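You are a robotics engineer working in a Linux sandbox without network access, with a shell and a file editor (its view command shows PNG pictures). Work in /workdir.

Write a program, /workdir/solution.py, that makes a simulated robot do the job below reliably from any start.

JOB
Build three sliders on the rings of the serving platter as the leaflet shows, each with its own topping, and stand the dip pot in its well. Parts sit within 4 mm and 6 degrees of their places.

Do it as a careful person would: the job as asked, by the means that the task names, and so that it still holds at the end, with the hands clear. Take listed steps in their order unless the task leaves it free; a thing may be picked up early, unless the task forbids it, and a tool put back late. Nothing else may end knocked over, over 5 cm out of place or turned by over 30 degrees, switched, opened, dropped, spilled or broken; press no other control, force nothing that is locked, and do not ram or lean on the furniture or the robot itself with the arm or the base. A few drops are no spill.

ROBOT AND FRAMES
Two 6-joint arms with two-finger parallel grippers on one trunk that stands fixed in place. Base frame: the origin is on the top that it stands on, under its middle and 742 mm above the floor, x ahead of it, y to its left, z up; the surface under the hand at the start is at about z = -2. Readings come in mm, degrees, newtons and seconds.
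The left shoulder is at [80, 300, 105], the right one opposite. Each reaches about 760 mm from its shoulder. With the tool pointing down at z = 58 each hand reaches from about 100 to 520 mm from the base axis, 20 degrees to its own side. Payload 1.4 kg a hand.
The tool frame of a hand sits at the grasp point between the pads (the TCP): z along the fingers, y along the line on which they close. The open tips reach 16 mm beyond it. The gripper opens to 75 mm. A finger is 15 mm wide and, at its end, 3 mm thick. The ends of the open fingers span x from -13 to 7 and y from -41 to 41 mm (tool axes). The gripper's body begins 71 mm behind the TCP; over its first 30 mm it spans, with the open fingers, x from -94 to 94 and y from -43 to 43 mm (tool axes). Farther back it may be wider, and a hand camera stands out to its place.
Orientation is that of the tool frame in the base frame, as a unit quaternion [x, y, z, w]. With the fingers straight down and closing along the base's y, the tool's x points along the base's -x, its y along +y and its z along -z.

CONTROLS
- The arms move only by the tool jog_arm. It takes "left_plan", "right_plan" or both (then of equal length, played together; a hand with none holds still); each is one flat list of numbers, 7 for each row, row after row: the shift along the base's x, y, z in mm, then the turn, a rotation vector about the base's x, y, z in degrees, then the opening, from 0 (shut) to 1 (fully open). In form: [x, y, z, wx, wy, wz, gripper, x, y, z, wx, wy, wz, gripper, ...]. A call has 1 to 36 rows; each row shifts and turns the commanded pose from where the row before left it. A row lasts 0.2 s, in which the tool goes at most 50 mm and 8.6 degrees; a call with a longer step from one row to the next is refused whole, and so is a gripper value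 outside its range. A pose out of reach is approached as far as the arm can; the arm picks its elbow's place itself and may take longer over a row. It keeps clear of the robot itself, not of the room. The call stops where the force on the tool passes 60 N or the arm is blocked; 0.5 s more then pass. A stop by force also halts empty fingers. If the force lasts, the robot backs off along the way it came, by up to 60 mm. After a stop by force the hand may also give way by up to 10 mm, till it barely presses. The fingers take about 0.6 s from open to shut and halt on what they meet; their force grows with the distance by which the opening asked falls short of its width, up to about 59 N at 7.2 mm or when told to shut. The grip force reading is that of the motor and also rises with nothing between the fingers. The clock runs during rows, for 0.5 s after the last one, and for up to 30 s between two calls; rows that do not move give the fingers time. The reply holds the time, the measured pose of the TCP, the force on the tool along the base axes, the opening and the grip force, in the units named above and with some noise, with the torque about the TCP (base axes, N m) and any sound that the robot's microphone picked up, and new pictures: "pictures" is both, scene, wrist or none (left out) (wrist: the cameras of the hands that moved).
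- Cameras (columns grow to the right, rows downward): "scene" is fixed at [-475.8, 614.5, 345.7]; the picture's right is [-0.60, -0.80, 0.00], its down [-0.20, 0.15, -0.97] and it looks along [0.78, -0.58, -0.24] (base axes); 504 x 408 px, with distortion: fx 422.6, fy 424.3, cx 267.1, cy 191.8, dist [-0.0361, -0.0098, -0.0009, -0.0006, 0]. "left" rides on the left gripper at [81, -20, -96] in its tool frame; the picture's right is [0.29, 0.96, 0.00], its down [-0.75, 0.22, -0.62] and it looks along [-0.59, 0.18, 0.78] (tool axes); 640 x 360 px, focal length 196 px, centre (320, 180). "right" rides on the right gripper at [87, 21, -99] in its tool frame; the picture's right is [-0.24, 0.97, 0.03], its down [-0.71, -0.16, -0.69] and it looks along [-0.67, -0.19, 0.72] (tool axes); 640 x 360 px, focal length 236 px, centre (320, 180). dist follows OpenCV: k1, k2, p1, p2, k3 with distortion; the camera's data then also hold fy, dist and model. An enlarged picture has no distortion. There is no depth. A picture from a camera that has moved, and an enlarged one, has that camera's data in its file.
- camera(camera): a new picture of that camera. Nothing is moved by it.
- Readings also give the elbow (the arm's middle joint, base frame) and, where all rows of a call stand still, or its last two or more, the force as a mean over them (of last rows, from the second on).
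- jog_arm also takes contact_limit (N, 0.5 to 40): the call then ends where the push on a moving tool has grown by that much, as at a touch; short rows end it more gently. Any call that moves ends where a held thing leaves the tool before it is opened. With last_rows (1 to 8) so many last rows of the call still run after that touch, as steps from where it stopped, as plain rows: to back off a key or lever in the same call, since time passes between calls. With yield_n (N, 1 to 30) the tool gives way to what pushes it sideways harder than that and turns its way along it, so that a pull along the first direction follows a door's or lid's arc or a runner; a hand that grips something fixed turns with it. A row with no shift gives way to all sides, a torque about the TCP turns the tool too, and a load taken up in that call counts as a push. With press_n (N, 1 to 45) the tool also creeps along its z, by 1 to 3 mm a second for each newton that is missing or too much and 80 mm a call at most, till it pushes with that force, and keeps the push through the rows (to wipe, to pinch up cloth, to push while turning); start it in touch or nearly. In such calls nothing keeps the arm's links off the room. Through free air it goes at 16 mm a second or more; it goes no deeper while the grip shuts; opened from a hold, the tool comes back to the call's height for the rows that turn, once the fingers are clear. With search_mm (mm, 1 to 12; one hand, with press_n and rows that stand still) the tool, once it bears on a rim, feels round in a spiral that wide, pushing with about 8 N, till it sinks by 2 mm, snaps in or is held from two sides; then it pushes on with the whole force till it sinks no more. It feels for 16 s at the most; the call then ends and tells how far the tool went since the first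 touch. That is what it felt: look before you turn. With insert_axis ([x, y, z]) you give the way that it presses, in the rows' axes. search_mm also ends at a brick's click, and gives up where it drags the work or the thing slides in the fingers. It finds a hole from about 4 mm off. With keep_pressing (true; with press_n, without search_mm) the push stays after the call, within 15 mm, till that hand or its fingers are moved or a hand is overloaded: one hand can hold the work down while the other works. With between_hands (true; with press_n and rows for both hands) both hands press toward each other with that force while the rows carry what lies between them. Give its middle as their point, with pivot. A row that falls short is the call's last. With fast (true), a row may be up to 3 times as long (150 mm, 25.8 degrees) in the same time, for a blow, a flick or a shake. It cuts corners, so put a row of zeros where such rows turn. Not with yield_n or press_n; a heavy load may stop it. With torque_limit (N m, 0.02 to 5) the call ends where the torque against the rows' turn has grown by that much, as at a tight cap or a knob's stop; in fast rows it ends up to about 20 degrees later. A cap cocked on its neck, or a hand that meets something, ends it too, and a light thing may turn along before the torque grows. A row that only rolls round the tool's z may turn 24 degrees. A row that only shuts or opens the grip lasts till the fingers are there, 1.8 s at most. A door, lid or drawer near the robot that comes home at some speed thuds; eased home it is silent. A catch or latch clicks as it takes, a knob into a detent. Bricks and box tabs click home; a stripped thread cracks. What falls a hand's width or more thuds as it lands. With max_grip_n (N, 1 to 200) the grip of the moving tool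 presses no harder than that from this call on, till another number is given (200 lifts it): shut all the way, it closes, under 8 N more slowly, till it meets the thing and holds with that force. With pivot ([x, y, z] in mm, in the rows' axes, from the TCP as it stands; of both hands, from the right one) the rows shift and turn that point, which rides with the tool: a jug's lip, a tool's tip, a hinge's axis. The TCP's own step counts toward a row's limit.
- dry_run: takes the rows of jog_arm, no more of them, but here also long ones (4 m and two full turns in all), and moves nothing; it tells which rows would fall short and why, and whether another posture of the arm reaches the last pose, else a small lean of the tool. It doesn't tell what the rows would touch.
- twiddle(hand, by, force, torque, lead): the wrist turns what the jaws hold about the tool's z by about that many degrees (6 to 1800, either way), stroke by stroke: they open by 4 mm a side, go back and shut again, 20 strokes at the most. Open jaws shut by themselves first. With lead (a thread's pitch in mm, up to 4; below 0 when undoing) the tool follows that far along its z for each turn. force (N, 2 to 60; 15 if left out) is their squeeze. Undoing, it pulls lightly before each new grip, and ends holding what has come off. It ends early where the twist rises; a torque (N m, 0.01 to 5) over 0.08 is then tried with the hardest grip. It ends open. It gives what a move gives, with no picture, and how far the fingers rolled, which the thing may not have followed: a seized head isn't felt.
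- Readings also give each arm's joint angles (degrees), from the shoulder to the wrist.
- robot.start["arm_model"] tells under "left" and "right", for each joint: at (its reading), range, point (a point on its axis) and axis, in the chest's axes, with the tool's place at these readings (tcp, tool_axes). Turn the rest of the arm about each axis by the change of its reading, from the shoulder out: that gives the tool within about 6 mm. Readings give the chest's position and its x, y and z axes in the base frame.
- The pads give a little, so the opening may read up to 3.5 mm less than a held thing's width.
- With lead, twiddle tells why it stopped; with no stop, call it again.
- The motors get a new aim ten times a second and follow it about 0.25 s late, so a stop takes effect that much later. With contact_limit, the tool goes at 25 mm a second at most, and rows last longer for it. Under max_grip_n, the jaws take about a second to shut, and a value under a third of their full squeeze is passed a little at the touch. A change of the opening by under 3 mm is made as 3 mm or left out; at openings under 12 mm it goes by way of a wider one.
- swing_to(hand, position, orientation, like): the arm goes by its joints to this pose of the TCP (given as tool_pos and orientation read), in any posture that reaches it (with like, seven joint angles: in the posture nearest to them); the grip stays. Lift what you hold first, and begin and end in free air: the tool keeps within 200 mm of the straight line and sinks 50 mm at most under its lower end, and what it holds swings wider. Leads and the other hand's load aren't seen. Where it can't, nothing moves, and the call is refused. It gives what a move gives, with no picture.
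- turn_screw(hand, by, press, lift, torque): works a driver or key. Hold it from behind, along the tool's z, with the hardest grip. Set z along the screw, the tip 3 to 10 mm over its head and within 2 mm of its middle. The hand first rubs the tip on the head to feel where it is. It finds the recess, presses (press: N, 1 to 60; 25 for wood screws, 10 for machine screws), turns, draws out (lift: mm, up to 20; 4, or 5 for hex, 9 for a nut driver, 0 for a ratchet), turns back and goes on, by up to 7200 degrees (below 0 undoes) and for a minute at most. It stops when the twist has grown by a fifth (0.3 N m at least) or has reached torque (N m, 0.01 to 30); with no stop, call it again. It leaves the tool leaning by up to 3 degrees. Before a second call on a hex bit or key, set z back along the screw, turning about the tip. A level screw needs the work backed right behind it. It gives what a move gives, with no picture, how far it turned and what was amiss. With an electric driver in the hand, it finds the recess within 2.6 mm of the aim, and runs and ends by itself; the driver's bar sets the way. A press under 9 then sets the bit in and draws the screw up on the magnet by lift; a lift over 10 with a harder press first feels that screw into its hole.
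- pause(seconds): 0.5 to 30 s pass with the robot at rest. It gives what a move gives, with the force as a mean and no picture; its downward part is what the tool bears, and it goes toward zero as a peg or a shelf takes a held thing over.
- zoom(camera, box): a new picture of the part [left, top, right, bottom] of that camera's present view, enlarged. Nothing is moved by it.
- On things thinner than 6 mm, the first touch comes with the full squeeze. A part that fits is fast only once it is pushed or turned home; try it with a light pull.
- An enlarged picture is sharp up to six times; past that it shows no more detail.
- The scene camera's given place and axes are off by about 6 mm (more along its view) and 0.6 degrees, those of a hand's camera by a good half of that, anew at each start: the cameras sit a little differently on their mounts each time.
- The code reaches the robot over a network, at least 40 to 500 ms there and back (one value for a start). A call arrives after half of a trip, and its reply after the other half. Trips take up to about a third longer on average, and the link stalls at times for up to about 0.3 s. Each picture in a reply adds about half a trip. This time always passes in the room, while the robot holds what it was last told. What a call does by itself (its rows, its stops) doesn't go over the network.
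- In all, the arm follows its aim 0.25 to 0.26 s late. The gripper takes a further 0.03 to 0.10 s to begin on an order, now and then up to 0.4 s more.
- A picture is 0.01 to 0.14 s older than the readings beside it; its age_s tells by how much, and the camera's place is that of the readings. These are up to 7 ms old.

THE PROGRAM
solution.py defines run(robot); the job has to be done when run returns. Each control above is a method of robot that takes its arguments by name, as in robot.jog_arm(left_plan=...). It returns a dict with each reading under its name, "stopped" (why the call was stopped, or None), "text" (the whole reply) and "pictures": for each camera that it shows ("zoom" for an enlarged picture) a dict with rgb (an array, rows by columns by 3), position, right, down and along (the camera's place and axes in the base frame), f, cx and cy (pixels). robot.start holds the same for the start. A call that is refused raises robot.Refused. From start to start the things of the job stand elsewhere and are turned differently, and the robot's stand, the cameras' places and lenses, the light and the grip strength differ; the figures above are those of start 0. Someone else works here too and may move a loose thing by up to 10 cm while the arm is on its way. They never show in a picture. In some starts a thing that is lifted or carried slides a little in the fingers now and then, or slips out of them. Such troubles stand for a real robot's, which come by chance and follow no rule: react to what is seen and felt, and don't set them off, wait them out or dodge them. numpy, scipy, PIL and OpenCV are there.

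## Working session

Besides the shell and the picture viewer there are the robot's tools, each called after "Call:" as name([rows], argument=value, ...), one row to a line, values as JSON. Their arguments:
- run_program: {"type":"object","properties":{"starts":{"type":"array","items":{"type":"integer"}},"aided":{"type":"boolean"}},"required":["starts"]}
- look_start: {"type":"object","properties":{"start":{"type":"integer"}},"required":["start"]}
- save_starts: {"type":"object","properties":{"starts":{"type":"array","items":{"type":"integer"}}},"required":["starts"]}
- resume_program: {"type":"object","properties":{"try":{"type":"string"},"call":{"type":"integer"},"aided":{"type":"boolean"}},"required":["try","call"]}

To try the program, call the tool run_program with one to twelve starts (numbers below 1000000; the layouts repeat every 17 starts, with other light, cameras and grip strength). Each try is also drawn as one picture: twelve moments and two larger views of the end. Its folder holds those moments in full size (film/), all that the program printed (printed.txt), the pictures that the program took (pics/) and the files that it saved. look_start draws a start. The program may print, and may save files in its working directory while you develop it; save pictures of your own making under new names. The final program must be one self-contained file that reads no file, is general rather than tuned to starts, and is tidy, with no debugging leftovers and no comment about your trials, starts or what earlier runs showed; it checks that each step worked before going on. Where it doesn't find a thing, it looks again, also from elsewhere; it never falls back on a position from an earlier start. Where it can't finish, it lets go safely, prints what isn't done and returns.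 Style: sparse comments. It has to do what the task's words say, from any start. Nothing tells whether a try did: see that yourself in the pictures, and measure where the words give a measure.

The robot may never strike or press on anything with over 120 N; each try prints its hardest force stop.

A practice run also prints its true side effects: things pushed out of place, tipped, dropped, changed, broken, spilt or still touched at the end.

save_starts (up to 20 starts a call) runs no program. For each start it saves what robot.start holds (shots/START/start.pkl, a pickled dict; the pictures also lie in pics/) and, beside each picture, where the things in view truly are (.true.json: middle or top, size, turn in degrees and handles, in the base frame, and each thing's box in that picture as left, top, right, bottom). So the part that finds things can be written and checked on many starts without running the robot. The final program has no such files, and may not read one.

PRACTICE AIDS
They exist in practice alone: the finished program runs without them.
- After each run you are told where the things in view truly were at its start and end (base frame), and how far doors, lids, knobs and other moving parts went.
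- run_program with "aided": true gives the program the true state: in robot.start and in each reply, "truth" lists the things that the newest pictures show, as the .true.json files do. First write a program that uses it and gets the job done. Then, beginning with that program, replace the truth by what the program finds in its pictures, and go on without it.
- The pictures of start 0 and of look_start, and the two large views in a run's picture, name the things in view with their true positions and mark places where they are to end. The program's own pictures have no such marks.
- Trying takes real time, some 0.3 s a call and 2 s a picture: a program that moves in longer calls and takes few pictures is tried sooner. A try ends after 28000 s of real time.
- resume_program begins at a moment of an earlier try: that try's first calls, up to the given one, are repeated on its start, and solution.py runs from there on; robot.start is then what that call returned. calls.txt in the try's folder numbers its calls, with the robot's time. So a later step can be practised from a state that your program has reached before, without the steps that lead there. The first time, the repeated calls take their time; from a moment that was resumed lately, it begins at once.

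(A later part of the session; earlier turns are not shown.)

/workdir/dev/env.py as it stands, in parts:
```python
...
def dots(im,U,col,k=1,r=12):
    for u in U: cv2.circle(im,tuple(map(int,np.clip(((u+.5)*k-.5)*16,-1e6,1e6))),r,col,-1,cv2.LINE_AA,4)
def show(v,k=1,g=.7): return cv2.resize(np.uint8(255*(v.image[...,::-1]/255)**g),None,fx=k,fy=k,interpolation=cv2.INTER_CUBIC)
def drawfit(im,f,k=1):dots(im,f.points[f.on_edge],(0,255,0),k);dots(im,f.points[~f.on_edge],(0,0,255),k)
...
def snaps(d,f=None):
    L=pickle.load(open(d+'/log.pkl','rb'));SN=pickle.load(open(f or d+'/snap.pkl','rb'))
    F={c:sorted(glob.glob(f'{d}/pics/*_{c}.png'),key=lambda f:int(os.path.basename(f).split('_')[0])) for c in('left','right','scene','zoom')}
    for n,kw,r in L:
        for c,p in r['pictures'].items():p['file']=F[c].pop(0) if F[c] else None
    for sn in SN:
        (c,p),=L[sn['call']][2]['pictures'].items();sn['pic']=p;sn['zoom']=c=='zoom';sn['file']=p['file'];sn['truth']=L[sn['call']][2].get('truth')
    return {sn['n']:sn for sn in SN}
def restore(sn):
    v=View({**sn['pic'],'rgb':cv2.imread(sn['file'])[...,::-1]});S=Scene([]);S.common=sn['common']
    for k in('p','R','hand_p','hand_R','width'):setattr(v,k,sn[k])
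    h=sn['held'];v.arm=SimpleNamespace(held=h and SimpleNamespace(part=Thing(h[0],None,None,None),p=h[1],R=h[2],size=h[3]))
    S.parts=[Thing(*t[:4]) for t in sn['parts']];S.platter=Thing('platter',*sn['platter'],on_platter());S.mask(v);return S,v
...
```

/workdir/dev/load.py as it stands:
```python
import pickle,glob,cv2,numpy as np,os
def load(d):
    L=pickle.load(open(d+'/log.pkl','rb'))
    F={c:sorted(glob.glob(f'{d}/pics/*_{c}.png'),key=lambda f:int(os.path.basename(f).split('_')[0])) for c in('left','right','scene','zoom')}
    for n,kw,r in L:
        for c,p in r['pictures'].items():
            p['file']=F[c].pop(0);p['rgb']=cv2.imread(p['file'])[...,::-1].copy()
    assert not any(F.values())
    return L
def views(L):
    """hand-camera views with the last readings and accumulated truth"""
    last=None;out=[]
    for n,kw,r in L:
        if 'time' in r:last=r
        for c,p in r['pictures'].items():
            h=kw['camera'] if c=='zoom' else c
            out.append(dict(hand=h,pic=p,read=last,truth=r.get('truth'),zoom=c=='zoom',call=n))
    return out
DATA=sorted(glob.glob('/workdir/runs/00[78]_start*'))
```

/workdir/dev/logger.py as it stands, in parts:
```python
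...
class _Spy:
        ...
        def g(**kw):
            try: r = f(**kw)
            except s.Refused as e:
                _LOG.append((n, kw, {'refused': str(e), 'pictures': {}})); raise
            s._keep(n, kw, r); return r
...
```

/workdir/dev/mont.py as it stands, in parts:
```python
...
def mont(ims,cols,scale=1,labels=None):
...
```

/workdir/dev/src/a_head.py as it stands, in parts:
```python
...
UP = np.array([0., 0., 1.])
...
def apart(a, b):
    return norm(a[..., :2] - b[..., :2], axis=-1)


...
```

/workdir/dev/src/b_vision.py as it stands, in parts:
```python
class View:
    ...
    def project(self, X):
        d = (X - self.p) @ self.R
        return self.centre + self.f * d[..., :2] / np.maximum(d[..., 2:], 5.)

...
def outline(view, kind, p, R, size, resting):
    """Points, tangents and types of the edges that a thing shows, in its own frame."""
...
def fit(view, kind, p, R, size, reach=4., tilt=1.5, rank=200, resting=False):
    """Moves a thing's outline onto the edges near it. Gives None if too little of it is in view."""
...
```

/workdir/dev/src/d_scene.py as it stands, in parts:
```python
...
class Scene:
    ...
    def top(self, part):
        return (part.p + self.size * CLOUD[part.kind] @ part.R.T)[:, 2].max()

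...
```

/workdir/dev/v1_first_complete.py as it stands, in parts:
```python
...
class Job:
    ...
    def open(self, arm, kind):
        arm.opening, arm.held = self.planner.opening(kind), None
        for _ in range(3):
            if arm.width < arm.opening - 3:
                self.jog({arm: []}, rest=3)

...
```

```bash
cd /workdir && cat dev/src/a_head.py dev/src/b_vision.py
```

```text
"""Build three sliders on the serving platter and stand the dip pot in its well.

The hand cameras fit the outlines of the parts and the platter. All fits go into one
adjustment that finds the things, their common size and the errors of the arms together.
"""
from copy import copy
from itertools import combinations, product
from types import SimpleNamespace

import cv2
import numpy as np
from numpy.linalg import inv, norm, solve
from scipy.ndimage import gaussian_filter1d, median_filter
from scipy.optimize import least_squares, linear_sum_assignment
from scipy.spatial.transform import Rotation

DEG = np.pi / 180
UP = np.array([0., 0., 1.])
DOWN = np.diag([-1., 1., -1.])

# Shapes in mm at nominal size, as (radius, height) from the foot up.
PROFILE = {
    'dip pot': [(21.5, 0), (23, 2), (26, 35), (25.2, 36)],
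    'bottom bun': [(26.5, 0), (28.5, 2.5), (29, 6), (29, 14.5), (28.3, 16)],
    'patty': [(25, 0), (27.1, 2), (27.6, 5), (27.6, 9), (27.1, 12), (25, 14)],
    'tomato': [(24.8, 0), (25.8, 2), (25.8, 8), (24.8, 10)],
    'onion': [(23.8, 0), (24.8, 2), (24.8, 8), (23.8, 10)],
    'pineapple': [(26.5, 0), (27.2, 1.5), (27.2, 9.5), (26.5, 11)],
    'top bun': [(28.2, 0), (29, 2.5), (29, 8.5), (27.4, 14), (23.8, 19.2), (18.8, 23.2), (12, 26.2), (4, 28)],
}
KINDS = list(PROFILE)
HEIGHT = {kind: shape[-1][1] for kind, shape in PROFILE.items()}
RADIUS = {kind: max(shape)[0] for kind, shape in PROFILE.items()}
RIM = {'dip pot': (23.8, 35.3), 'bottom bun': (29, 14.4), 'tomato': (25.2, 10), 'onion': (22.6, 10),
       'pineapple': (26.5, 11)}
SAUCE = (23.2, 29)
STACK_BASE = {'step': (28, 2.5), 'line': (28.6, 15.3)}
TRAY, TRAY_FLOOR, TRAY_RIM = np.array([162.5, 132.5, 0.]), 3.8, 12.

# Mean and spread of each kind's features in oddity().
LOOKS = {
    'dip pot': ([4.15, 0.71, 0.85, -2.87, -0.09, 0.03], [0.3, 0.05, 0.3, 0.3, 0.13, 0.1]),
    'bottom bun': ([5.1, 0.55, -0.38, -2.64, 0.06, -0.25], [0.22, 0.07, 0.33, 0.16, 0.15, 0.1]),
    'patty': ([4.45, 0.67, 0.5, -2.0, -0.42, 0.25], [0.26, 0.045, 0.25, 0.2, 0.18, 0.12]),
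    'tomato': ([5.05, 0.73, 1.53, -2.05, -0.34, 0.46], [0.22, 0.075, 0.27, 0.25, 0.2, 0.22]),
    'onion': ([5.1, 0.29, 0.57, -2.54, -0.11, -0.05], [0.21, 0.11, 0.32, 0.43, 0.22, 0.1]),
    'pineapple': ([5.2, 0.72, -1.2, -1.15, -1.5, -0.09], [0.22, 0.07, 0.45, 0.24, 0.22, 0.14]),
    'top bun': ([4.77, 0.65, 0.54, -2.22, 1.45, -0.28], [0.25, 0.07, 0.35, 0.24, 0.38, 0.13]),
}

# The platter's frame lies in the middle of its top.
BOARD, BOARD_HEIGHT = np.array([150., 80., 0.]), 18.
RINGS, RING_RADIUS = np.array([[-98., -32, 0], [0, -32, 0], [98, -32, 0]]), 33.3
WELL, WELL_RADIUS, WELL_DEPTH = np.array([49., 45, 0]), 24.5, 6.

# The leaflet: the pot first, then these layers, each listed from the ring farthest from the well.
LAYERS = [['bottom bun'] * 3, ['patty'] * 3, ['tomato', 'onion', 'pineapple'], ['top bun'] * 3]
STEPS = [('dip pot', WELL - WELL_DEPTH * UP)] + [
    (layer[ring], RINGS[ring] + sum(HEIGHT[below[ring]] for below in LAYERS[:n]) * UP)
    for n, layer in enumerate(LAYERS) for ring in range(3)]
KIT = [kind for kind, _ in STEPS]

# Sections of a finger in the tool frame: z, least x, greatest x, thickness.
FINGER = [(16, -7, 4.3, 2.6), (-8, -27, 3.3, 8), (-20, -38, 5, 13), (-40, -70, 8, 20), (-50, -95, 9, 23),
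          (-62, -95, 9, 25)]
PAD, TIPS = 0.7, np.array([0., 0., 16.])


def rot(v):
    return cv2.Rodrigues(np.array(v, float))[0]


def rotvec(R):
    return cv2.Rodrigues(np.array(R, float))[0][:, 0]


def skew(v):
    return np.array([[0, -v[2], v[1]], [v[2], 0, -v[0]], [-v[1], v[0], 0]])


def lever(v):
    """Maps a small shift and turn at one point to those at a point v away."""
    M = np.eye(6)
    M[:3, 3:] = -skew(v)
    return M


def twice(R):
    M = np.zeros((6, 6))
    M[:3, :3] = M[3:, 3:] = R
    return M


def lean(axis):
    """The least rotation that takes the vertical to this axis."""
    v = np.cross(UP, axis)
    return rot(v / (norm(v) + 1e-12) * np.arctan2(norm(v), axis[2]))


def apart(a, b):
    return norm(a[..., :2] - b[..., :2], axis=-1)


def circle(radius, z, n):
    a = (np.arange(n) + 0.5) * 2 * np.pi / n
    e = np.column_stack([np.cos(a), np.sin(a), 0 * a])
    return e * radius + z * UP, np.cross(UP, e)


def finger(width, side):
    return np.array([[[x, side * (width / 2 + PAD + y), z] for x, y in ((a, 0), (b, 0), (b, t), (a, t))]
                     for z, a, b, t in FINGER])


CLOUD = {kind: np.vstack([circle(r, z, 72)[0] for r, z in shape]) for kind, shape in PROFILE.items()}


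class Unfinished(Exception):
    pass


class View:
    """A hand camera's picture, with the camera's pose and a map of what hides what."""

    def __init__(self, picture):
        self.image = picture['rgb'].astype(np.float32)
        self.f, self.centre = picture['f'], np.array([picture['cx'], picture['cy']]) - 0.5
        self.p = np.array(picture['position'], float)
        self.R = rot(rotvec(np.column_stack([picture['right'], picture['down'], picture['along']])))
        self.cover = np.zeros(self.image.shape[:2], np.uint8)

    def project(self, X):
        d = (X - self.p) @ self.R
        return self.centre + self.f * d[..., :2] / np.maximum(d[..., 2:], 5.)

    def sample(self, u, image=None):
        u = np.float32(u)
        return cv2.remap(self.image if image is None else image, u[..., 0], u[..., 1], cv2.INTER_LINEAR,
                         borderMode=cv2.BORDER_REPLICATE)

    def sees(self, u, rank=200):
        u = np.float32(u)
        return cv2.remap(self.cover, u[..., 0], u[..., 1], cv2.INTER_NEAREST,
                         borderValue=255).reshape(u.shape[:-1]) <= rank

    def hide(self, X, rank):
        if ((X - self.p) @ self.R[:, 2]).min() > 10:
            hull = cv2.convexHull(np.int32(np.rint(self.project(X))))
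            cv2.fillConvexPoly(self.cover, hull, rank)
            cv2.polylines(self.cover, [hull], True, rank, int(self.f / 70))


def tones(rgb):
    v = np.log(rgb + 12)
    return np.stack([np.log(rgb.mean(-1) + 12), v[..., 0] - v[..., 1], v[..., 1] - v[..., 2]], -1)


def directions(rgb, faint):
    """Per pixel, the direction of its edge as a doubled angle, near unit length where the edge is not faint."""
    smooth = cv2.GaussianBlur(tones(rgb), (0, 0), 1) * np.float32([1, 2.5, 2.5])
    gx, gy = cv2.Sobel(smooth, -1, 1, 0) / 8, cv2.Sobel(smooth, -1, 0, 1) / 8
    a, b = (gx * gx - gy * gy).sum(-1), (2 * gx * gy).sum(-1)
    return np.dstack([a, b]) / (np.hypot(a, b) + faint ** 2)[..., None]


def circles(view, z, centre, half, radii, least):
    """Centres of round outlines on a level plane, best first."""
    cell = 2.
    t = np.arange(-half, half + 1, cell)
    X = np.stack(np.broadcast_arrays(centre[0] + t[None], centre[1] + t[:, None], z), -1)
    u = view.project(X)
    free = np.float32(view.sees(u))
    a, b = directions(view.sample(u), 0.03).transpose(2, 0, 1) * free
    n = int(max(radii) / cell) + 4
    y, x = np.mgrid[-n:n + 1, -n:n + 1] * cell
    angle, best = 2 * np.arctan2(y, x), 0
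    for radius in radii:
        k = np.exp(-0.5 * ((np.hypot(x, y) - radius) / 1.6) ** 2)
        k /= k.sum()
        score = cv2.filter2D(a, -1, k * np.cos(angle)) + cv2.filter2D(b, -1, k * np.sin(angle))
        best = np.maximum(best, score / np.maximum(cv2.filter2D(free, -1, k), 0.75))
    peaks = (best >= cv2.dilate(best, np.ones((19, 19)))) & (best > least)
    return X[peaks][np.argsort(-best[peaks])]


def outline(view, kind, p, R, size, resting):
    """Points, tangents and types of the edges that a thing shows, in its own frame."""
    eye = solve(R, view.p - p) / size
    if kind == 'ring':
        edges = [(*circle(RING_RADIUS, 0, 48), 'line')]
    elif kind == 'stack':
        near = circle(1, 0, 96)[0] @ eye > 0.3 * norm(eye[:2])
        edges = [(*np.array(circle(*arc, 96))[:, near], name) for name, arc in STACK_BASE.items()]
    elif kind == 'platter':
        P, T = circle(1, 0, 48)
        edges = [(c + RING_RADIUS * P, T, 'line') for c in RINGS] + [(WELL + WELL_RADIUS * P, T, 'wood')]
        corners = BOARD * [[-1, -1, 0], [1, -1, 0], [1, 1, 0], [-1, 1, 0]]
        for a, b in zip(corners, np.roll(corners, -1, 0)):
            t = np.linspace(0.04, 0.96, int(norm(b - a) / 12))[:, None]
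            edges.append((a + t * (b - a), (b - a) / 300 + 0 * t, 'wood'))
    else:
        P = CLOUD[kind]
        u = view.project(p + size * P @ R.T)
        hull = cv2.convexHull(np.float32(u), returnPoints=False)[:, 0]
        hull = np.r_[hull, hull[0]]
        way = np.r_[0, np.cumsum(norm(np.diff(u[hull], axis=0), axis=1))]
        t = (np.arange(72) / 72 + [[-0.006], [0], [0.006]]) % 1 * way[-1]
        before, here, after = np.stack([np.interp(t, way, P[hull, k]) for k in range(3)], -1)
        pale = {'dip pot': True, 'bottom bun': here[:, 2] > 15, 'top bun': resting & (here[:, 2] < 7)}.get(kind, False)
        edges = [(here, (after - before) / 2, np.where(pale, 'step', 'colour'))]
        if kind in RIM:
            radius, z = RIM[kind]
            Q, T = circle(radius, z, 64)
            shown = (Q[:, :2] @ eye[:2] > radius * (radius + 0.25 * norm(eye))) | (kind == 'onion')
            if kind == 'dip pot':
                drop = (eye[2] - SAUCE[1]) / max(eye[2] - z, 1)
                shown = norm((eye + (Q - eye) * drop)[:, :2], axis=1) < SAUCE[0]
                S = circle(*SAUCE, 64)[0]
                inside = norm((eye + (S - eye) / drop)[:, :2], axis=1) < radius
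                edges.append((S[inside], T[inside], 'colour'))
            edges.append((Q[shown], T[shown], 'step'))
    return (np.vstack([e[0] for e in edges]), np.vstack([e[1] for e in edges]),
            np.concatenate([np.full(len(e[0]), e[2]) for e in edges]))


def edge_strength(view, u, normal, types, step, count, width):
    """Edge strength across an outline, plain and as a share between 0 and 1."""
    at = u[:, None] + (np.arange(-count - 8, count + 9) * step[:, None])[..., None] * normal[:, None]
    side = (normal[:, ::-1] * [1, -1] * width[:, None])[:, None]
    strip = np.mean([view.sample(at + k * side) for k in (-1, -0.5, 0, 0.5, 1)], 0)
    mean = gaussian_filter1d(strip, 3, axis=1) + 12
    level = norm(mean, axis=2)
    change = 4 * gaussian_filter1d(strip, 1.6, axis=1, order=1)
    grey = (change * mean).sum(2) / level
    # Shadows change brightness alone, so food is outlined mostly by its change of hue.
    hue = np.maximum((change ** 2).sum(2) - grey ** 2, 0)
    edge = np.sqrt(9 * hue + (np.where(types == 'colour', 0.3, 1)[:, None] * grey) ** 2)
    light = gaussian_filter1d(strip.sum(2), 2, axis=1)
    flanks = np.roll(light, 8, 1), np.roll(light, -8, 1)
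    ridge = (light - sum(flanks) / 2) * (light - np.maximum(*flanks) > 0.5 * abs(flanks[0] - flanks[1]))
    plain = np.where((types == 'line')[:, None], ridge, edge)
    return plain[:, 8:-8], (plain ** 2 / (plain ** 2 + (0.25 * level) ** 2))[:, 8:-8]


def fit(view, kind, p, R, size, reach=4., tilt=1.5, rank=200, resting=False):
    """Moves a thing's outline onto the edges near it. Gives None if too little of it is in view."""
    p0, R0 = p, R
    axes, depth = lean(p - view.p), reach
    if resting:
        axes[:, :2], depth = np.eye(3, 2), 2.5
    prior = np.eye(6) / (tilt * DEG) ** 2
    prior[:3, :3] = inv(axes * np.array([reach, reach, 1.4 * depth]) ** 2 @ axes.T)
    prior[3:, 3:] += 1e6 * np.outer(R[:, 2], R[:, 2]) * (kind != 'platter')
    for stage, tolerance in enumerate([reach] + [3.] * (2 if tilt > 5 else 0) + [1.2 if resting else 2., 1.2, 0.8]):
        P, T, types = outline(view, kind, p, R, size, resting)
        X, T = p + size * P @ R.T, T @ R.T
        u, d = view.project(X), (X - view.p) @ view.R
        n = (view.project(X + T) - view.project(X - T))[:, ::-1] * [1, -1]
        n /= norm(n, axis=1)[:, None] + 1e-9
        shown = view.sees(u + 2.5 * n, rank) & view.sees(u - 2.5 * n, rank) & (d[:, 2] > 30)
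        if shown.sum() < 20:
            return None
        X, u, d, n, types = X[shown], u[shown], d[shown], n[shown], types[shown]
        g = np.column_stack([n, -(n * d[:, :2]).sum(1) / d[:, 2]]) * (view.f / d[:, 2:]) @ view.R.T
        px = norm(g, axis=1)
        step, count, rows = np.maximum(0.3 * px, 0.5), int(5 * tolerance + 4), np.arange(len(u))
        plain, share = edge_strength(view, u, n, types, step, count, 1.2 * px)
        if stage == 0:
            t = np.linspace(-reach, reach, 2 * int(reach) + 1)
            shifts = np.stack(np.meshgrid(t, t, np.linspace(-depth, depth, 7)), -1).reshape(-1, 3) @ axes.T
            k = np.clip(np.rint(shifts @ g.T / step).astype(int) + count, 0, 2 * count)
            p = p + shifts[np.argmax(share[rows, k].mean(1) - 0.02 * (shifts @ prior[:3, :3] * shifts).sum(1))]
            continue
        offset = np.arange(-count, count + 1) * step[:, None]
        limit = tolerance * np.maximum(px, 1.2)
        share[:, 1:-1] *= (plain[:, 1:-1] > plain[:, :-2]) & (plain[:, 1:-1] >= plain[:, 2:])
        k = 1 + (share * np.exp(-0.5 * (offset / limit[:, None] / 1.5) ** 2))[:, 1:-1].argmax(1)
        a, b, c = plain[rows, k - 1], plain[rows, k], plain[rows, k + 1]
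        found = offset[rows, k] + step * np.clip(0.5 * (a - c) / np.minimum(a - 2 * b + c, -1e-9), -1, 1)
        weight = share[rows, k] * np.where(types == 'wood', 0.15, 1) / (0.4 ** 2 + (0.35 * px) ** 2)
        J = np.hstack([g, np.cross(X - p, g)])
        pull, x = prior @ np.r_[p - p0, rotvec(R @ inv(R0))], np.zeros(6)
        for _ in range(5):
            w = weight / (1 + ((found - J @ x) / limit / 0.7) ** 2) ** 2
            information = J.T @ (w[:, None] * J)
            x = solve(information + prior, J.T @ (w * found) - pull)
        p, R = p + x[:3], rot(x[3:]) @ R
    on_edge = (abs(found - J @ x) < 1.3 * limit) & (share[rows, k] > 0.2)
    return SimpleNamespace(kind=kind, p=p, R=R, size=size, information=information, shown=shown.mean(),
                           points=u + found[:, None] * n, on_edge=on_edge,  #D
                           match=on_edge.mean(), evidence=share[rows, k] @ on_edge, resting=resting)


def fit_leaning(view, kind, p, R, size, rank=200):
    """The best fit for a part that may lean, begun from several leans about its top."""
    turns = [rot(np.array([x, y, 0]) * 9 * DEG) for x, y in ((0, 0), (1, 0), (-1, 0), (0, 1), (0, -1))]
    top = size * HEIGHT[kind] * R[:, 2]
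    fits = [fit(view, kind, p + top - turn @ top, turn @ R, size, 8., 10., rank) for turn in turns]
    return max(filter(None, fits), key=lambda found: found.evidence, default=None)


def oddity(view, found, rank=200):
    """How far the colour of a part's top and of its light and dark specks is from that of its kind, in spreads."""
    radii = np.arange(3, 20, 2.)
    z = {'dip pot': 32 + 0 * radii, 'top bun': 28 - radii ** 2 / 85}.get(found.kind, HEIGHT[found.kind] + 0 * radii)
    P = np.vstack([circle(r, h, int(3 * r))[0] for r, h in zip(radii, z)])
    u = view.project(found.p + found.size * P @ found.R.T)
    u = u[view.sees(u, rank)]
    if len(u) < 120:
        return np.inf
    rgb = view.sample(u[None])[0]
    ground, colour = median_filter(rgb, (7, 1)), np.median(rgb, 0)
    dark, light = np.log(abs(np.percentile((rgb - ground) / (ground[:, :1] + 12), [6, 94], 0)) + 0.02)
    vivid = norm(tones(colour)[1:])
    features = np.array([np.log(colour[0] + 12), vivid / (0.4 + vivid), np.arcsinh(colour @ [1, -2, 1] / 40),
                         dark[0], light[1:].mean() - dark[0], light[0] - light[1]])
    mean, spread = LOOKS[found.kind]
    return norm((features - mean) / spread)


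def likeness(view, found, rank=200):
    """Between 0 and 1: how well outline and colours agree with the kind that was fitted."""
    if found is None:
        return 0.
    shape = np.clip((found.match - 0.4) / 0.45, 0, 1)
    if found.kind == 'platter':
        return shape

    def band(radius, z):
        u = view.project(found.p + found.size * circle(radius, z, 48)[0] @ found.R.T)
        return np.median(tones(view.sample(u[None])[0]), 0)

    if found.kind == 'ring':
        return shape * (norm(band(18, 0) - band(41, 0)) < 0.4)
    if found.kind == 'dip pot':
        shape *= np.clip((band(8, 32)[1] - band(25, 33)[1]) / 0.45, 0.1, 1)
    return shape / (1 + (oddity(view, found, rank) / 4.2) ** 6)


def confirmed(view, found, rank=200):
    """Whether a thing is where it was expected. Unlike likeness(), this puts up with shadow and glare."""
    if found is None or found.match < 0.55:
        return False
    return found.kind == 'platter' or (found.match > 0.85 and found.shown > 0.6) or oddity(view, found, rank) < 5.5


def fingertips(views, width):
    """How far the camera sits from its stated place, from the open tips in views given in the tool frame."""
    view, edges = views[0], np.mean([directions(view.image, 0.05) for view in views], 0)
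    tips, seen, scores = [], [], []
    for side in (-1, 1):
        X = finger(width, side)[:2].reshape(-1, 3)
        u = view.project(X)
        hull = cv2.convexHull(np.float32(u), returnPoints=False)[:, 0]
        points, expected = [], []
        for a, b in zip(hull, np.roll(hull, -1)):
            if min(a, b) < 4:
                d = u[b] - u[a]
                count, angle = 16 if max(a, b) > 3 else int(norm(d) / 2) + 1, 2 * np.arctan2(-d[0], d[1])
                points += [u[a] + (i + 0.5) / count * d for i in range(count)]
                expected += [(np.cos(angle), np.sin(angle))] * count
        best = np.zeros(2)
        for t in (np.arange(-40., 41), np.linspace(-1, 1, 17)):
            shifts = best + np.stack(np.meshgrid(t, t), -1).reshape(-1, 2)
            score = (view.sample(np.array(points) + shifts[:, None], edges) * expected).sum(2).mean(1)
            best = shifts[score.argmax()]
        tips.append(X[:4].mean(0))
        seen.append(view.project(tips[-1]) + best)
        scores.append(score.max())
    result = least_squares(lambda d: (view.project(np.array(tips) - d) - seen).ravel(), np.zeros(3))
    print('      tip residual', result.fun, np.round(scores, 2).tolist())  #D
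    return result.x, min(scores) * (abs(result.fun).max() < 5 and norm(result.x) < 22)
```

```bash
cd /workdir && ls dev | tr '\n' ' '; echo; ls runs | tail -8; cat dev/logger.py; grep -n "drift" runs/035*/printed.txt | cut -c1-140 | head -80
```

```text
base.py calls.py ed.py env.py ev.py final_v1.py fr.py hl.sh inject.py inject_edge.py inject_old.py kin.py lay0.pkl lay1.pkl lay10.pkl lay11.pkl lay12.pkl lay14.pkl lay15.pkl lay16.pkl lay2.pkl lay3.pkl lay4.pkl lay5.pkl lay6.pkl lay7.pkl lay8.pkl lay9.pkl lg.sh load.py logger.py m1.png m2.png mk.sh mont.py mv.py ov.py pl.py pl2.py pl3.py pl4.py pl5.py pm.py poses0.pkl poses1.pkl probe.py probe_fric.py probe_near.py probe_soft.py replay.py seg.sh src src_bak1 src_bak2 src_bak3 src_bak4 src_bak5 src_bak6 src_bak7 survey.py sv.py t1.py t10.py t11.py t12.py t13.py t14.py t15.py t16.py t17.py t18.py t19.py t2.py t20.py t21.py t22.py t23.py t24.py t25.py t26.py t27.py t28.py t29.py t3.py t30.py t31.py t32.py t33.py t34.py t35.py t36.py t37.py t4.py t40.py t41.py t42.py t43.py t44.py t45.py t46.py t47.py t48.py t49.py t5.py t50.py t51.py t52.py t53.py t54.py t55.py t56.py t57.py t58.py t6.py t7.py t8.py t9.py tips.py tr.py truth.py v1_first_complete.py vis.py 
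034_start314
034_start320
034_start321
035_start310
035_start312
035_start315
035_start320
035_start321


# ---- development logger ----
import pickle as _pk, traceback as _tb
_LOG = []
np.set_printoptions(precision=1, suppress=True, linewidth=200)
_run = run
class _Spy:
    def __init__(s, r):
        s._r = r; s.start = r.start; s.Refused = r.Refused; s._keep('start', {}, r.start)
    def _keep(s, n, kw, r):
        d = dict(r); d['pictures'] = {c: {a: b for a, b in p.items() if a != 'rgb'} for c, p in r.get('pictures', {}).items()}
        _LOG.append((n, kw, d))
    def __getattr__(s, n):
        f = getattr(s._r, n)
        def g(**kw):
            try: r = f(**kw)
            except s.Refused as e:
                _LOG.append((n, kw, {'refused': str(e), 'pictures': {}})); raise
            s._keep(n, kw, r); return r
        return g
_SNAP = []
_update = Scene.update
def _upd(self, view, things):
    pre = (view.p, view.R, [(t.kind, t.p, t.R) for t in self.parts])
    r = _update(self, view, things); h = view.arm.held
    _SNAP.append(dict(n=len(self.views), call=len(_LOG) - 1, arm=view.arm.name, p=view.p, R=view.R, hand_p=view.hand_p, hand_R=view.hand_R, width=view.width, common=self.common.copy(), pre=pre,
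        parts=[(t.kind, t.p, t.R, t.rest, t in view.seen) for t in self.parts], platter=(self.platter.p, self.platter.R), held=h and (h.part.kind, h.p, h.R, h.size)))
    return r
Scene.update = _upd
def run(robot):
    import contextlib
    with open('out.txt', 'w') as f, contextlib.redirect_stdout(f):
        try: _run(_Spy(robot))
        except Exception: print(_tb.format_exc())
    _pk.dump(_SNAP, open('snap.pkl', 'wb'))
    _pk.dump(_LOG, open('log.pkl', 'wb'))
    print([l for l in open('out.txt').read().split('\n') if l[:1] not in (' ', '')][-1][:120])
```

```bash
cd /workdir && ls -lt dev/*.py | head -8; for f in $(ls -t dev/t5*.py | head -3); do echo "== $f"; cat $f; done; grep -n -B6 -A6 "drift None" runs/035*/out.txt | cut -c1-170
```

```text
-rw-r--r-- 1 agent agent  1413 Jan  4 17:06 dev/inject.py
-rw-r--r-- 1 agent agent  1076 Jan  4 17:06 dev/inject_edge.py
-rw-r--r-- 1 agent agent  1305 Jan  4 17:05 dev/t58.py
-rw-r--r-- 1 agent agent  2899 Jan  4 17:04 dev/pl5.py
-rw-r--r-- 1 agent agent  1026 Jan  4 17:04 dev/t57.py
-rw-r--r-- 1 agent agent   503 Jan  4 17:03 dev/t56.py
-rw-r--r-- 1 agent agent  2657 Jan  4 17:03 dev/t55.py
-rw-r--r-- 1 agent agent   725 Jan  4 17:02 dev/t54.py
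== dev/t58.py
from env import *
import env
W=pickle.load(open('/tmp/W.pkl','rb'));cache={};C={}
for kind in('top bun','tomato','patty'):
    C[kind]=[]
    for tan,e,d,n in W[kind]:
        if d not in cache:cache[d]=snaps('runs/'+d)
        sn=cache[d][n]
        if not sn['file']:continue
        S,v=restore(sn);t=S.parts[-1];y=v.hand_R[:2,1]/norm(v.hand_R[:2,1]);x=np.array([-y[1],y[0],0])
        C[kind].append((d,n,S,v,t,t.p-e*x,x,sn['pre'][2][-1][1]))
src=open('/workdir/dev/src/b_vision.py').read()
def test(kind,profile=None,rim=None,pale=None):
    old=dict(CLOUD),dict(RIM)
    if profile:CLOUD[kind]=np.vstack([circle(r,z,72)[0] for r,z in profile])
    if rim:RIM[kind]=rim
    exec(src.replace("(here[:, 2] > 15))","(here[:, 2] > 15))|"+pale) if pale else src,vars(env))
    R=[]
    for d,n,S,v,t,true,x,p0 in C[kind]:
      for k in(-.4,.4):
        f=env.fit(v,kind,p0+k*x,t.R,S.size,8.,.3,v.rank[t],True);h=.4*HEIGHT[kind] if kind=='top bun' else HEIGHT[kind]/2
        mid=f.p+h*UP;now=v.p+(mid-v.p)*(t.p[2]+h-v.p[2])/(mid[2]-v.p[2]);R.append(((now-true)@x,f.p[2]-t.p[2],f.match,f.evidence))
    R=np.array(R);print(kind,profile,rim,pale,len(R),'mean',R.mean(0),'sd',R.std(0)[:2],'pct',np.percentile(R[:,0],[0,3,50,97,100]),flush=True)
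    CLOUD.update(old[0]);RIM.update(old[1])
exec(sys.argv[1])
== dev/t57.py
from env import *
ims=[];lab=[]
for d,n,e in [('030_start217',172,-1.6),('030_start230',247,-2.1),('031_start223',154,-2.1),('034_start314',180,1.7),('030_start231',167,1.7),('030_start217',265,1.7),('034_start314',204,1.6),('034_start320',142,2.4),('031_start226',155,1.5)]:
    sn=snaps('runs/'+d)[n];S,v=restore(sn);t=S.parts[-1];pre=sn['pre'];im=show(v)
    f=fit(v,t.kind,pre[2][-1][1],t.R,S.size,8.,.3,v.rank[t],True);drawfit(im,f)
    P=outline(v,t.kind,t.p,t.R,S.size)[0];dots(im,v.project(t.p+S.size*P),(255,0,0))
    k=apart(S.local(t.p),RINGS).argmin();dots(im,v.project(S.spot(RINGS[k])+S.size*circle(RING_RADIUS,0,60)[0]),(255,0,255))
    y=v.hand_R[:2,1]/norm(v.hand_R[:2,1]);A=np.array([[-y[1],y[0]],y])
    print(d,n,e,'fit-map',A@(f.p-t.p)[:2],(f.p-t.p)[2].round(1),f.match,[ (b['size'],b['tilt']) for b in sn['truth'] if 'sesame' in b['name'] and norm(b['centre'][:2]-t.p[:2])<30],S.size.round(3),S.common[-2:])
    ims.append(im[:,90:550]);lab.append(f'{d} {e}')
cv2.imwrite('dev/m1.png',mont(ims,3,1,lab))
== dev/t56.py
from env import *
import collections
G=collections.defaultdict(list)
for d in sorted(glob.glob('runs/02[89]*')+glob.glob('runs/03[014]*')):
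    SN=pickle.load(open(d+'/snap.pkl','rb'))
    for a,b in zip(SN,SN[1:]):
        if a['held'] and not b['held'] and apart(a['hand_p'],b['hand_p'])<12:
            k,p,R,s=a['held'];G[k].append(((p-TIPS)@R[:,2]+HEIGHT[k]*s,a['width']-2*RADIUS[k]*s))
for k,v in G.items():
    v=np.array(v);o=np.argsort(v[:,0]);print(k,len(v),np.median(v,0),*v[o[:7]].round(1))
runs/035_start310/out.txt-152-      settle [ 0.6 -0.7  3. ]
runs/035_start310/out.txt-153-      settle [ 0.5 -0.5  3. ]
runs/035_start310/out.txt-154-      settle [ 0.1 -0.4  2.8]
runs/035_start310/out.txt-155-   !! lift first 6.736289856404297 18.384931415724807
runs/035_start310/out.txt-156-   look 72 ['pin', 'top', 'oni', 'pla'] absent [] [-0.3  0.2  0.3] 0.9826
runs/035_start310/out.txt-157-   inspect 73 patty True [1.2 7.7 0.1] [-0.3  0.2  0.2]
runs/035_start310/out.txt:158:   drift None 7.7
runs/035_start310/out.txt-159-   !! doubt bottom bun [333.6 -47.   17.9]
runs/035_start310/out.txt-160-   placed patty (array([ 7.4, -0.4, -0. ]), array([ 0., -0.]))
runs/035_start310/out.txt-161-PLAN bottom bun [-98. -32.   0.] right [335.  -39.1  33.6] tilt 0 turn 0 cost 0.8 [-65.  45.   0.]
runs/035_start310/out.txt-162-      travel [207.4 403.1 145. ] [ 1.7  1.2 -0.4] 66.6
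runs/035_start310/out.txt-163-      travel [333.6 -40.4  88.6] [ 0.4 -0.7  0.4] 65.5
runs/035_start310/out.txt-164-   look 74 ['top', 'pla'] absent [] [ 0.5 -0.4  0.2] 0.9825
--
runs/035_start320/out.txt-201-      settle [-0.8  0.4  1.4]
runs/035_start320/out.txt-202-   !! INJECT drag [5.1 3.5 0. ]
runs/035_start320/out.txt-203-      settle [ 0.7 -1.4 -0.7]
runs/035_start320/out.txt-204-      settle [ 0.6 -1.4 -0.4]
runs/035_start320/out.txt-205-   look 93 ['pla'] absent [] [-0.7 -0.5 -0.3] 1.0464
runs/035_start320/out.txt-206-   inspect 94 patty True [-1.2 -1.9  0. ] [-0.7 -0.5 -0.3]
runs/035_start320/out.txt:207:   drift None 2.4
runs/035_start320/out.txt-208-   placed patty (array([1.5, 2.6, 0. ]), array([ 0. , -0.1]))
runs/035_start320/out.txt-209-PLAN patty [-98.1 -31.2  16. ] left [436.1  51.6  33.2] tilt 10 turn 0 cost 0.5 None
runs/035_start320/out.txt-210-      travel [433.   53.6  88.7] [ 0.1  0.3 -1.2] 70.0
runs/035_start320/out.txt-211-   look 95 ['pla'] absent [] [-0.8 -0.6 -0.6] 1.0467
runs/035_start320/out.txt-212-   inspect 96 patty True [ 0.  -0.1  0. ] [-0.8 -0.6 -0.6]
runs/035_start320/out.txt-213-   inspect 97 patty True [ 0.1  0.  -0. ] [-0.3 -0.  -0. ]
--
runs/035_start320/out.txt-563-      settle [-0.4  0.8  3.4]
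runs/035_start320/out.txt-564-      settle [ 0.3 -0.1  3.6]
runs/035_start320/out.txt-565-      settle [-0.   0.4  3.2]
runs/035_start320/out.txt-566-      settle [-0.5 -1.   1.1]
runs/035_start320/out.txt-567-   look 225 ['pla'] absent [] [-0.6 -0.   0.1] 1.0468
runs/035_start320/out.txt-568-   inspect 226 top bun True [-1.1  0.1  0.2] [-0.6 -0.   0. ]
runs/035_start320/out.txt:569:   drift None 1.1
runs/035_start320/out.txt-570-   placed top bun (array([ 1. , -1.4, -0.1]), array([ 0.1, -0. ]))
runs/035_start320/out.txt-571-PLAN top bun [ 98.2 -31.5  41. ] right [ 378.  -398.5    1.6] tilt 10 turn -30 cost 1.0 None
runs/035_start320/out.txt-572-      travel [ 375.5 -395.8  117.1] [ 0.6 -1.9 -3.1] 73.1
runs/035_start320/out.txt-573-      travel [ 375.5 -395.8   63.4] [-4.8  2.   1.2] 73.1
runs/035_start320/out.txt-574-   look 227 ['top', 'top'] absent [] [ 0.2 -0.1 -0. ] 1.0468
runs/035_start320/out.txt-575-   inspect 228 top bun True [ 0.   0.1 -0. ] [ 0.2 -0.3 -0. ]
--
runs/035_start321/out.txt-409-      settle [-0.5  0.5  4.2]
runs/035_start321/out.txt-410-      settle [0.2 0.2 1.9]
runs/035_start321/out.txt-411-   !! INJECT drag [-3.3 -2.6  0. ]
runs/035_start321/out.txt-412-      settle [ 0.9  0.7 -0.5]
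runs/035_start321/out.txt-413-   look 180 ['pla'] absent [] [-0.6  0.1 -0.1] 1.0072
runs/035_start321/out.txt-414-   inspect 181 top bun True [2.3 0.8 0.1] [-0.6  0.1 -0.1]
runs/035_start321/out.txt:415:   drift None 2.4
runs/035_start321/out.txt-416-   placed top bun (array([-1.1, -0.5, -0. ]), array([-0., -0.]))
runs/035_start321/out.txt-417-PLAN top bun [  1.2 -32.2  40. ] left [284.1 170.6  54.9] tilt 0 turn 0 cost 0.0 None
runs/035_start321/out.txt-418-      travel [ 207.4 -403.2  145. ] [ 0.4 -3.7 -2.2] 70.6
runs/035_start321/out.txt-419-      travel [282.4 171.6 115.1] [-1.8  2.5  1.2] 70.2
runs/035_start321/out.txt-420-   look 182 ['pla'] absent [] [-0.1  0.6  0.3] 1.007
runs/035_start321/out.txt-421-   inspect 183 top bun True [-0.1  0.4 -0. ] [-0.1  0.5  0.3]
```

```bash
cd /workdir && cat dev/env.py; cat dev/t55.py; cat dev/t54.py; cat dev/t53.py
```

```text
import sys,glob,time;sys.path.insert(0,'/workdir/dev')
from load import *; from mont import mont
for f in sorted(glob.glob('/workdir/dev/src/*.py')):exec(compile(open(f).read(),f,'exec'))
np.set_printoptions(precision=2,suppress=True,linewidth=200)
def dots(im,U,col,k=1,r=12):
    for u in U: cv2.circle(im,tuple(map(int,np.clip(((u+.5)*k-.5)*16,-1e6,1e6))),r,col,-1,cv2.LINE_AA,4)
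def show(v,k=1,g=.7): return cv2.resize(np.uint8(255*(v.image[...,::-1]/255)**g),None,fx=k,fy=k,interpolation=cv2.INTER_CUBIC)
def drawfit(im,f,k=1):dots(im,f.points[f.on_edge],(0,255,0),k);dots(im,f.points[~f.on_edge],(0,0,255),k)
def label(im,u,t):cv2.putText(im,t,(int(u[0])-20,int(u[1])),0,.4,(255,255,0),1,cv2.LINE_AA)
def snaps(d,f=None):
    L=pickle.load(open(d+'/log.pkl','rb'));SN=pickle.load(open(f or d+'/snap.pkl','rb'))
    F={c:sorted(glob.glob(f'{d}/pics/*_{c}.png'),key=lambda f:int(os.path.basename(f).split('_')[0])) for c in('left','right','scene','zoom')}
    for n,kw,r in L:
        for c,p in r['pictures'].items():p['file']=F[c].pop(0) if F[c] else None
    for sn in SN:
        (c,p),=L[sn['call']][2]['pictures'].items();sn['pic']=p;sn['zoom']=c=='zoom';sn['file']=p['file'];sn['truth']=L[sn['call']][2].get('truth')
    return {sn['n']:sn for sn in SN}
def restore(sn):
    v=View({**sn['pic'],'rgb':cv2.imread(sn['file'])[...,::-1]});S=Scene([]);S.common=sn['common']
    for k in('p','R','hand_p','hand_R','width'):setattr(v,k,sn[k])
    h=sn['held'];v.arm=SimpleNamespace(held=h and SimpleNamespace(part=Thing(h[0],None,None,None),p=h[1],R=h[2],size=h[3]))
    S.parts=[Thing(*t[:4]) for t in sn['parts']];S.platter=Thing('platter',*sn['platter'],on_platter());S.mask(v);return S,v
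def overlay(sn,k=1):
    S,v=restore(sn);im=show(v,k);h=v.arm.held
    for kind,p,R,s,rank in [(t.kind,t.p,t.R,S.size,v.rank.get(t,0)) for t in S.parts+[S.platter] if t is S.platter or not S.covered(t)]+([(h.part.kind,v.hand_p+v.hand_R@h.p,v.hand_R@h.R,h.size,200)] if h else []):
        f=fit(v,kind,p,R,s,8.,1.5,rank)
        if f and norm(p-v.p)<400:
            drawfit(im,f,k);label(im,f.points.mean(0)*k,f'{kind[:3]} m{f.match:.2f} s{f.shown:.2f} L{likeness(v,f,rank):.2f}')
    label(im,(25,12),str(sn['n']));return im
def light(d):
    L=pickle.load(open(d+'/log.pkl','rb'))
    for p in L[0][2]['pictures'].values():p['rgb']=np.zeros((2,2,3))
    return L
# foot of a stack
from env import *
import env
_outline=env.outline
def outline2(view,kind,p,R,size):
    if kind!='foot':return _outline(view,kind,p,R,size)
    eye=solve(R,view.p-p)/size
    E=[]
    for RR,ZZ,LIM,TY in ED:
        P,T=circle(RR,ZZ,96);shown=P[:,:2]@eye[:2]>LIM*RR*norm(eye[:2]);E.append((P[shown],T[shown],np.full(shown.sum(),TY)))
    return [np.concatenate(x) for x in zip(*E)]
env.outline=outline2
if not os.path.exists('/tmp/foot.pkl'):
    C=[]
    for d in sorted(glob.glob('runs/02[78]*')+glob.glob('runs/03[014]*')):
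        SN=snaps(d)
        for n,sn in SN.items():
            if sn['zoom'] and not sn['held'] and n-2 in SN and SN[n-2]['held']==None and n-3 in SN and SN[n-3]['held'] and sn['file'] or sn['zoom'] and not sn['held'] and n-2 in SN and SN[n-2]['held'] and sn['file']:
                P=sn['parts']
                for i,t in enumerate(P[:-1]):
                    if t[0]=='bottom bun' and apart(t[1],P[-1][1])<10 and apart(t[1],sn['hand_p'])<30:C.append((d,n,i,sn))
    pickle.dump(C,open('/tmp/foot.pkl','wb'))
C=pickle.load(open('/tmp/foot.pkl','rb'));V=[(d,n,i,*restore(sn)) for d,n,i,sn in C]
from pl import plat
SNS={(d,n):sn for d,n,i,sn in C};T0={d:pickle.load(open(d+'/log.pkl','rb'))[0][2]['truth'] for d in {c[0] for c in C}}
for ED,reach in eval(sys.argv[1]):
    DD=[];R=[];ims=[];lab=[]
    for d,n,i,S,v in V:
        t=S.parts[i];f=fit(v,'foot',t.p,t.R,S.size,reach,.3,200,True)
        y=v.hand_R[:2,1]/norm(v.hand_R[:2,1]);A=np.array([[-y[1],y[0]],y])
        if f:
            e=A@(v.p+(f.p-v.p)*(t.p[2]-v.p[2])/(f.p[2]-v.p[2])-t.p)[:2];R.append([*e,f.match,f.shown])
            now=v.p+(f.p-v.p)*(t.p[2]-v.p[2])/(f.p[2]-v.p[2]);mid=f.p+9*UP;now=v.p+(mid-v.p)*(t.p[2]+9-v.p[2])/(mid[2]-v.p[2]);k=apart(S.local(t.p),RINGS).argmin();off=(now-S.spot(RINGS[k]))[:2]
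            G,s0=plat(T0[d]);tb=[np.array(b['centre'][:2])-G[k] for b in SNS[d,n]['truth'] if b['name']=='bottom bun' and norm(b['centre'][:2]-G[k])<25]
            if tb:DD.append([*(A@(off-tb[0])),*(A@(now-t.p)[:2])])
            if norm(e)>2 or norm(off)>2.8 or (tb and norm(tb[0])>3.3):print('   ',d[5:],n,'moved',(now-t.p)[:2],'dz %.1f'%(f.p-t.p)[2],'off',off,round(norm(off),1),'true',tb,round(f.match,2),round(f.shown,2))
            if norm(e)>2:
                im=show(v);drawfit(im,f);ims.append(im);lab.append(f'{d[5:]} {n} {e.round(1)} {f.match:.2f}')
    R=np.array(R);print(ED,reach,len(V),len(R),np.median(R,0),1.48*np.median(abs(R-np.median(R,0)),0),len(ims));DD=np.array(DD);print(np.median(DD,0),1.48*np.median(abs(DD-np.median(DD,0)),0),np.sort(R[:,2])[:12])
cv2.imwrite('dev/m1.png',mont(ims[:16],4,.6,lab))
# can covered layers be measured after a placement?
from env import *
R=[];ims=[]
for d in sys.argv[2:]:
    SN=snaps(d)
    for n,sn in SN.items():
        if sn['zoom'] and not sn['held'] and n-2 in SN and SN[n-2]['held'] and sn['file']:
            S,v=restore(sn);top=S.parts[-1]
            for t in S.parts[:-1]:
                if apart(t.p,top.p)<10:
                    f=fit(v,t.kind,t.p,t.R,S.size,5.,.3,v.rank[t],True)
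                    y=v.hand_R[:2,1]/norm(v.hand_R[:2,1]);A=np.array([[-y[1],y[0]],y])
                    R.append((d,n,top.kind,t.kind,f and (*(A@(f.p-t.p)[:2]),(f.p-t.p)[2],f.match,f.shown,*(A@(v.p+(f.p-v.p)*(t.p[2]-v.p[2])/(f.p[2]-v.p[2])-t.p)[:2]))))
pickle.dump(R,open(sys.argv[1],'wb'))
from t52 import *
for a,b in((330,400),(400,450),(450,500),(500,700)):
  for lo,hi in((-9,-2),(-2,-1),(-1,0),(0,1),(1,2),(2,3.5),(3.5,9)):
    k=(reach>=a)&(reach<b)&(C[:,0]>=lo)&(C[:,0]<hi)
    if k.sum()>3:print(a,b,lo,hi,k.sum(),'cmd',C[k].mean(0)[[0,2]],'err',(O-C)[k].mean(0)[[0,2]],(O-C)[k].std(0)[[0,2]])
```

```bash
cd /workdir && export OMP_NUM_THREADS=1 OPENBLAS_NUM_THREADS=1 && cat > dev/t59.py <<'E'
from env import *
ims=[];lab=[]
for d,n in [('035_start310',73),('035_start320',94),('035_start320',226),('035_start321',181)]:
    sn=snaps('runs/'+d)[n];S,v=restore(sn);top=S.parts[-1]
    bun=[t for t in S.parts if t.kind=='bottom bun' and apart(t.p,top.p)<15][0]
    im=show(v)
    for reach in (4.,8.):
        f=fit(v,'stack',bun.p,bun.R,S.size,reach,.3,resting=True)
        if f:
            ray=f.p+8*UP-v.p
            print(d,n,reach,f.match,f.shown,f.p-bun.p,f.p-bun.p-ray*(f.p-bun.p)[2]/ray[2])
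            if reach==4:drawfit(im,f)
        else:print(d,n,None)
    P=outline(v,'stack',bun.p,bun.R,S.size,True)[0];dots(im,v.project(bun.p+S.size*P),(255,0,0))
    ims.append(im);lab.append(f'{d} {n}')
cv2.imwrite('dev/m1.png',mont(ims,2,1,lab))
E
python3 dev/t59.py
```

```text
035_start310 73 4.0 0.5897435897435898 1.0 [-7.99  7.56 11.19] [-2.16  2.3   0.  ]
035_start310 73 8.0 0.8289473684210527 1.0 [4.48 5.03 2.64] [6.   3.81 0.  ]
035_start320 94 4.0 0.48717948717948717 1.0 [-0.68 -1.01  1.72] [ 0.44 -1.54  0.  ]
035_start320 94 8.0 0.5789473684210527 1.0 [ 5.49 -0.3  -0.06] [ 5.45 -0.28  0.  ]
035_start320 226 None
035_start320 226 None
035_start321 181 None
035_start321 181 None
```

View /workdir/dev/m1.png

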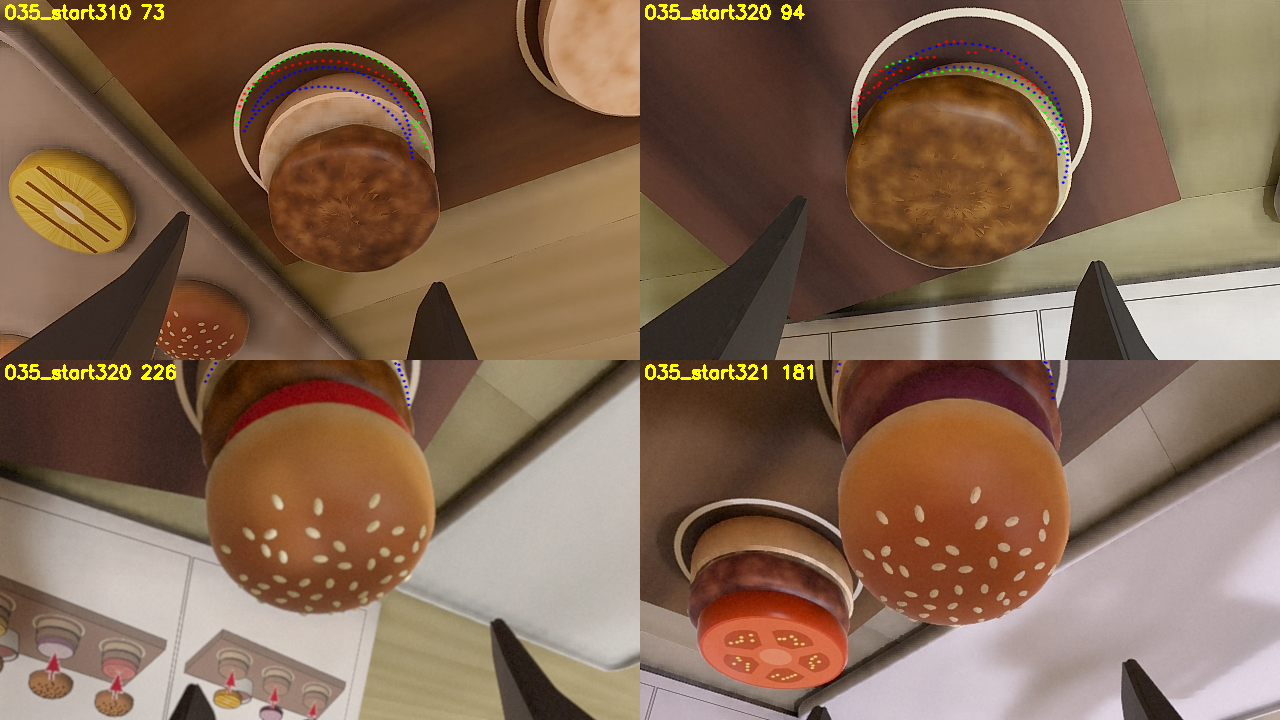

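```bash
cd /workdir && export OMP_NUM_THREADS=1 OPENBLAS_NUM_THREADS=1 && cat > dev/t60.py <<'E'
from env import *
C=pickle.load(open('/tmp/foot.pkl','rb'));print(len(C));N=0;big=0
def dr(v,S,bun,reach):
    f=fit(v,'stack',bun.p,bun.R,S.size,reach,.3,resting=True)
    if not f:return None,None
    ray=f.p+8*UP-v.p
    return f,f.p-bun.p-ray*(f.p-bun.p)[2]/ray[2]
for d,n,i,sn in C:
    S,v=restore(sn);bun=S.parts[i]
    (f,a),(g,b)=dr(v,S,bun,4.),dr(v,S,bun,8.)
    ok=lambda f:f and f.match>.55 and abs(f.p[2]-bun.p[2])<7
    if not ok(f) or (ok(g) and norm(a-b)>1.5):
        print(d[5:],n,S.parts[-1].kind,'|',f and (round(f.match,2),round(f.shown,2),round(f.p[2]-bun.p[2],1),a[:2]),'|',g and (round(g.match,2),round(g.p[2]-bun.p[2],1),b[:2]))
E
python3 dev/t60.py
```

```text
304
027_start212 190 top bun | (np.float64(0.99), np.float64(0.92), np.float64(11.8), array([-2.49,  3.55])) | (np.float64(0.99), np.float64(11.8), array([-2.5 ,  3.55]))
028_start214 221 top bun | (np.float64(0.78), np.float64(1.0), np.float64(8.1), array([-3.08,  0.65])) | (np.float64(0.84), np.float64(5.1), array([-3.41,  7.71]))
030_start218 190 top bun | None | None
031_start222 82 patty | (np.float64(0.92), np.float64(1.0), np.float64(5.0), array([ 0.59, -0.84])) | (np.float64(0.77), np.float64(6.6), array([-4.36,  5.79]))
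034_start321 154 top bun | None | None
```

```bash
cd /workdir && export OMP_NUM_THREADS=1 OPENBLAS_NUM_THREADS=1 && sed -i "s/for d,n in \[.*\]:/for d,n in [('027_start212',190),('028_start214',221),('031_start222',82),('030_start218',190)]:/" dev/t59.py && python3 dev/t59.py
```

```text
027_start212 190 4.0 0.9861111111111112 0.9230769230769231 [-6.65  3.2  11.83] [-2.49  3.55  0.  ]
027_start212 190 8.0 0.9861111111111112 0.9230769230769231 [-6.65  3.21 11.78] [-2.5   3.55  0.  ]
028_start214 221 4.0 0.782051282051282 1.0 [-4.78  3.58  8.12] [-3.08  0.65  0.  ]
028_start214 221 8.0 0.8356164383561644 0.9358974358974359 [-4.48  9.37  5.14] [-3.41  7.71  0.  ]
031_start222 82 4.0 0.9230769230769231 1.0 [-1.1   1.12  4.97] [ 0.59 -0.84  0.  ]
031_start222 82 8.0 0.7692307692307693 1.0 [-6.39  8.1   6.61] [-4.36  5.79  0.  ]
030_start218 190 None
030_start218 190 None
```

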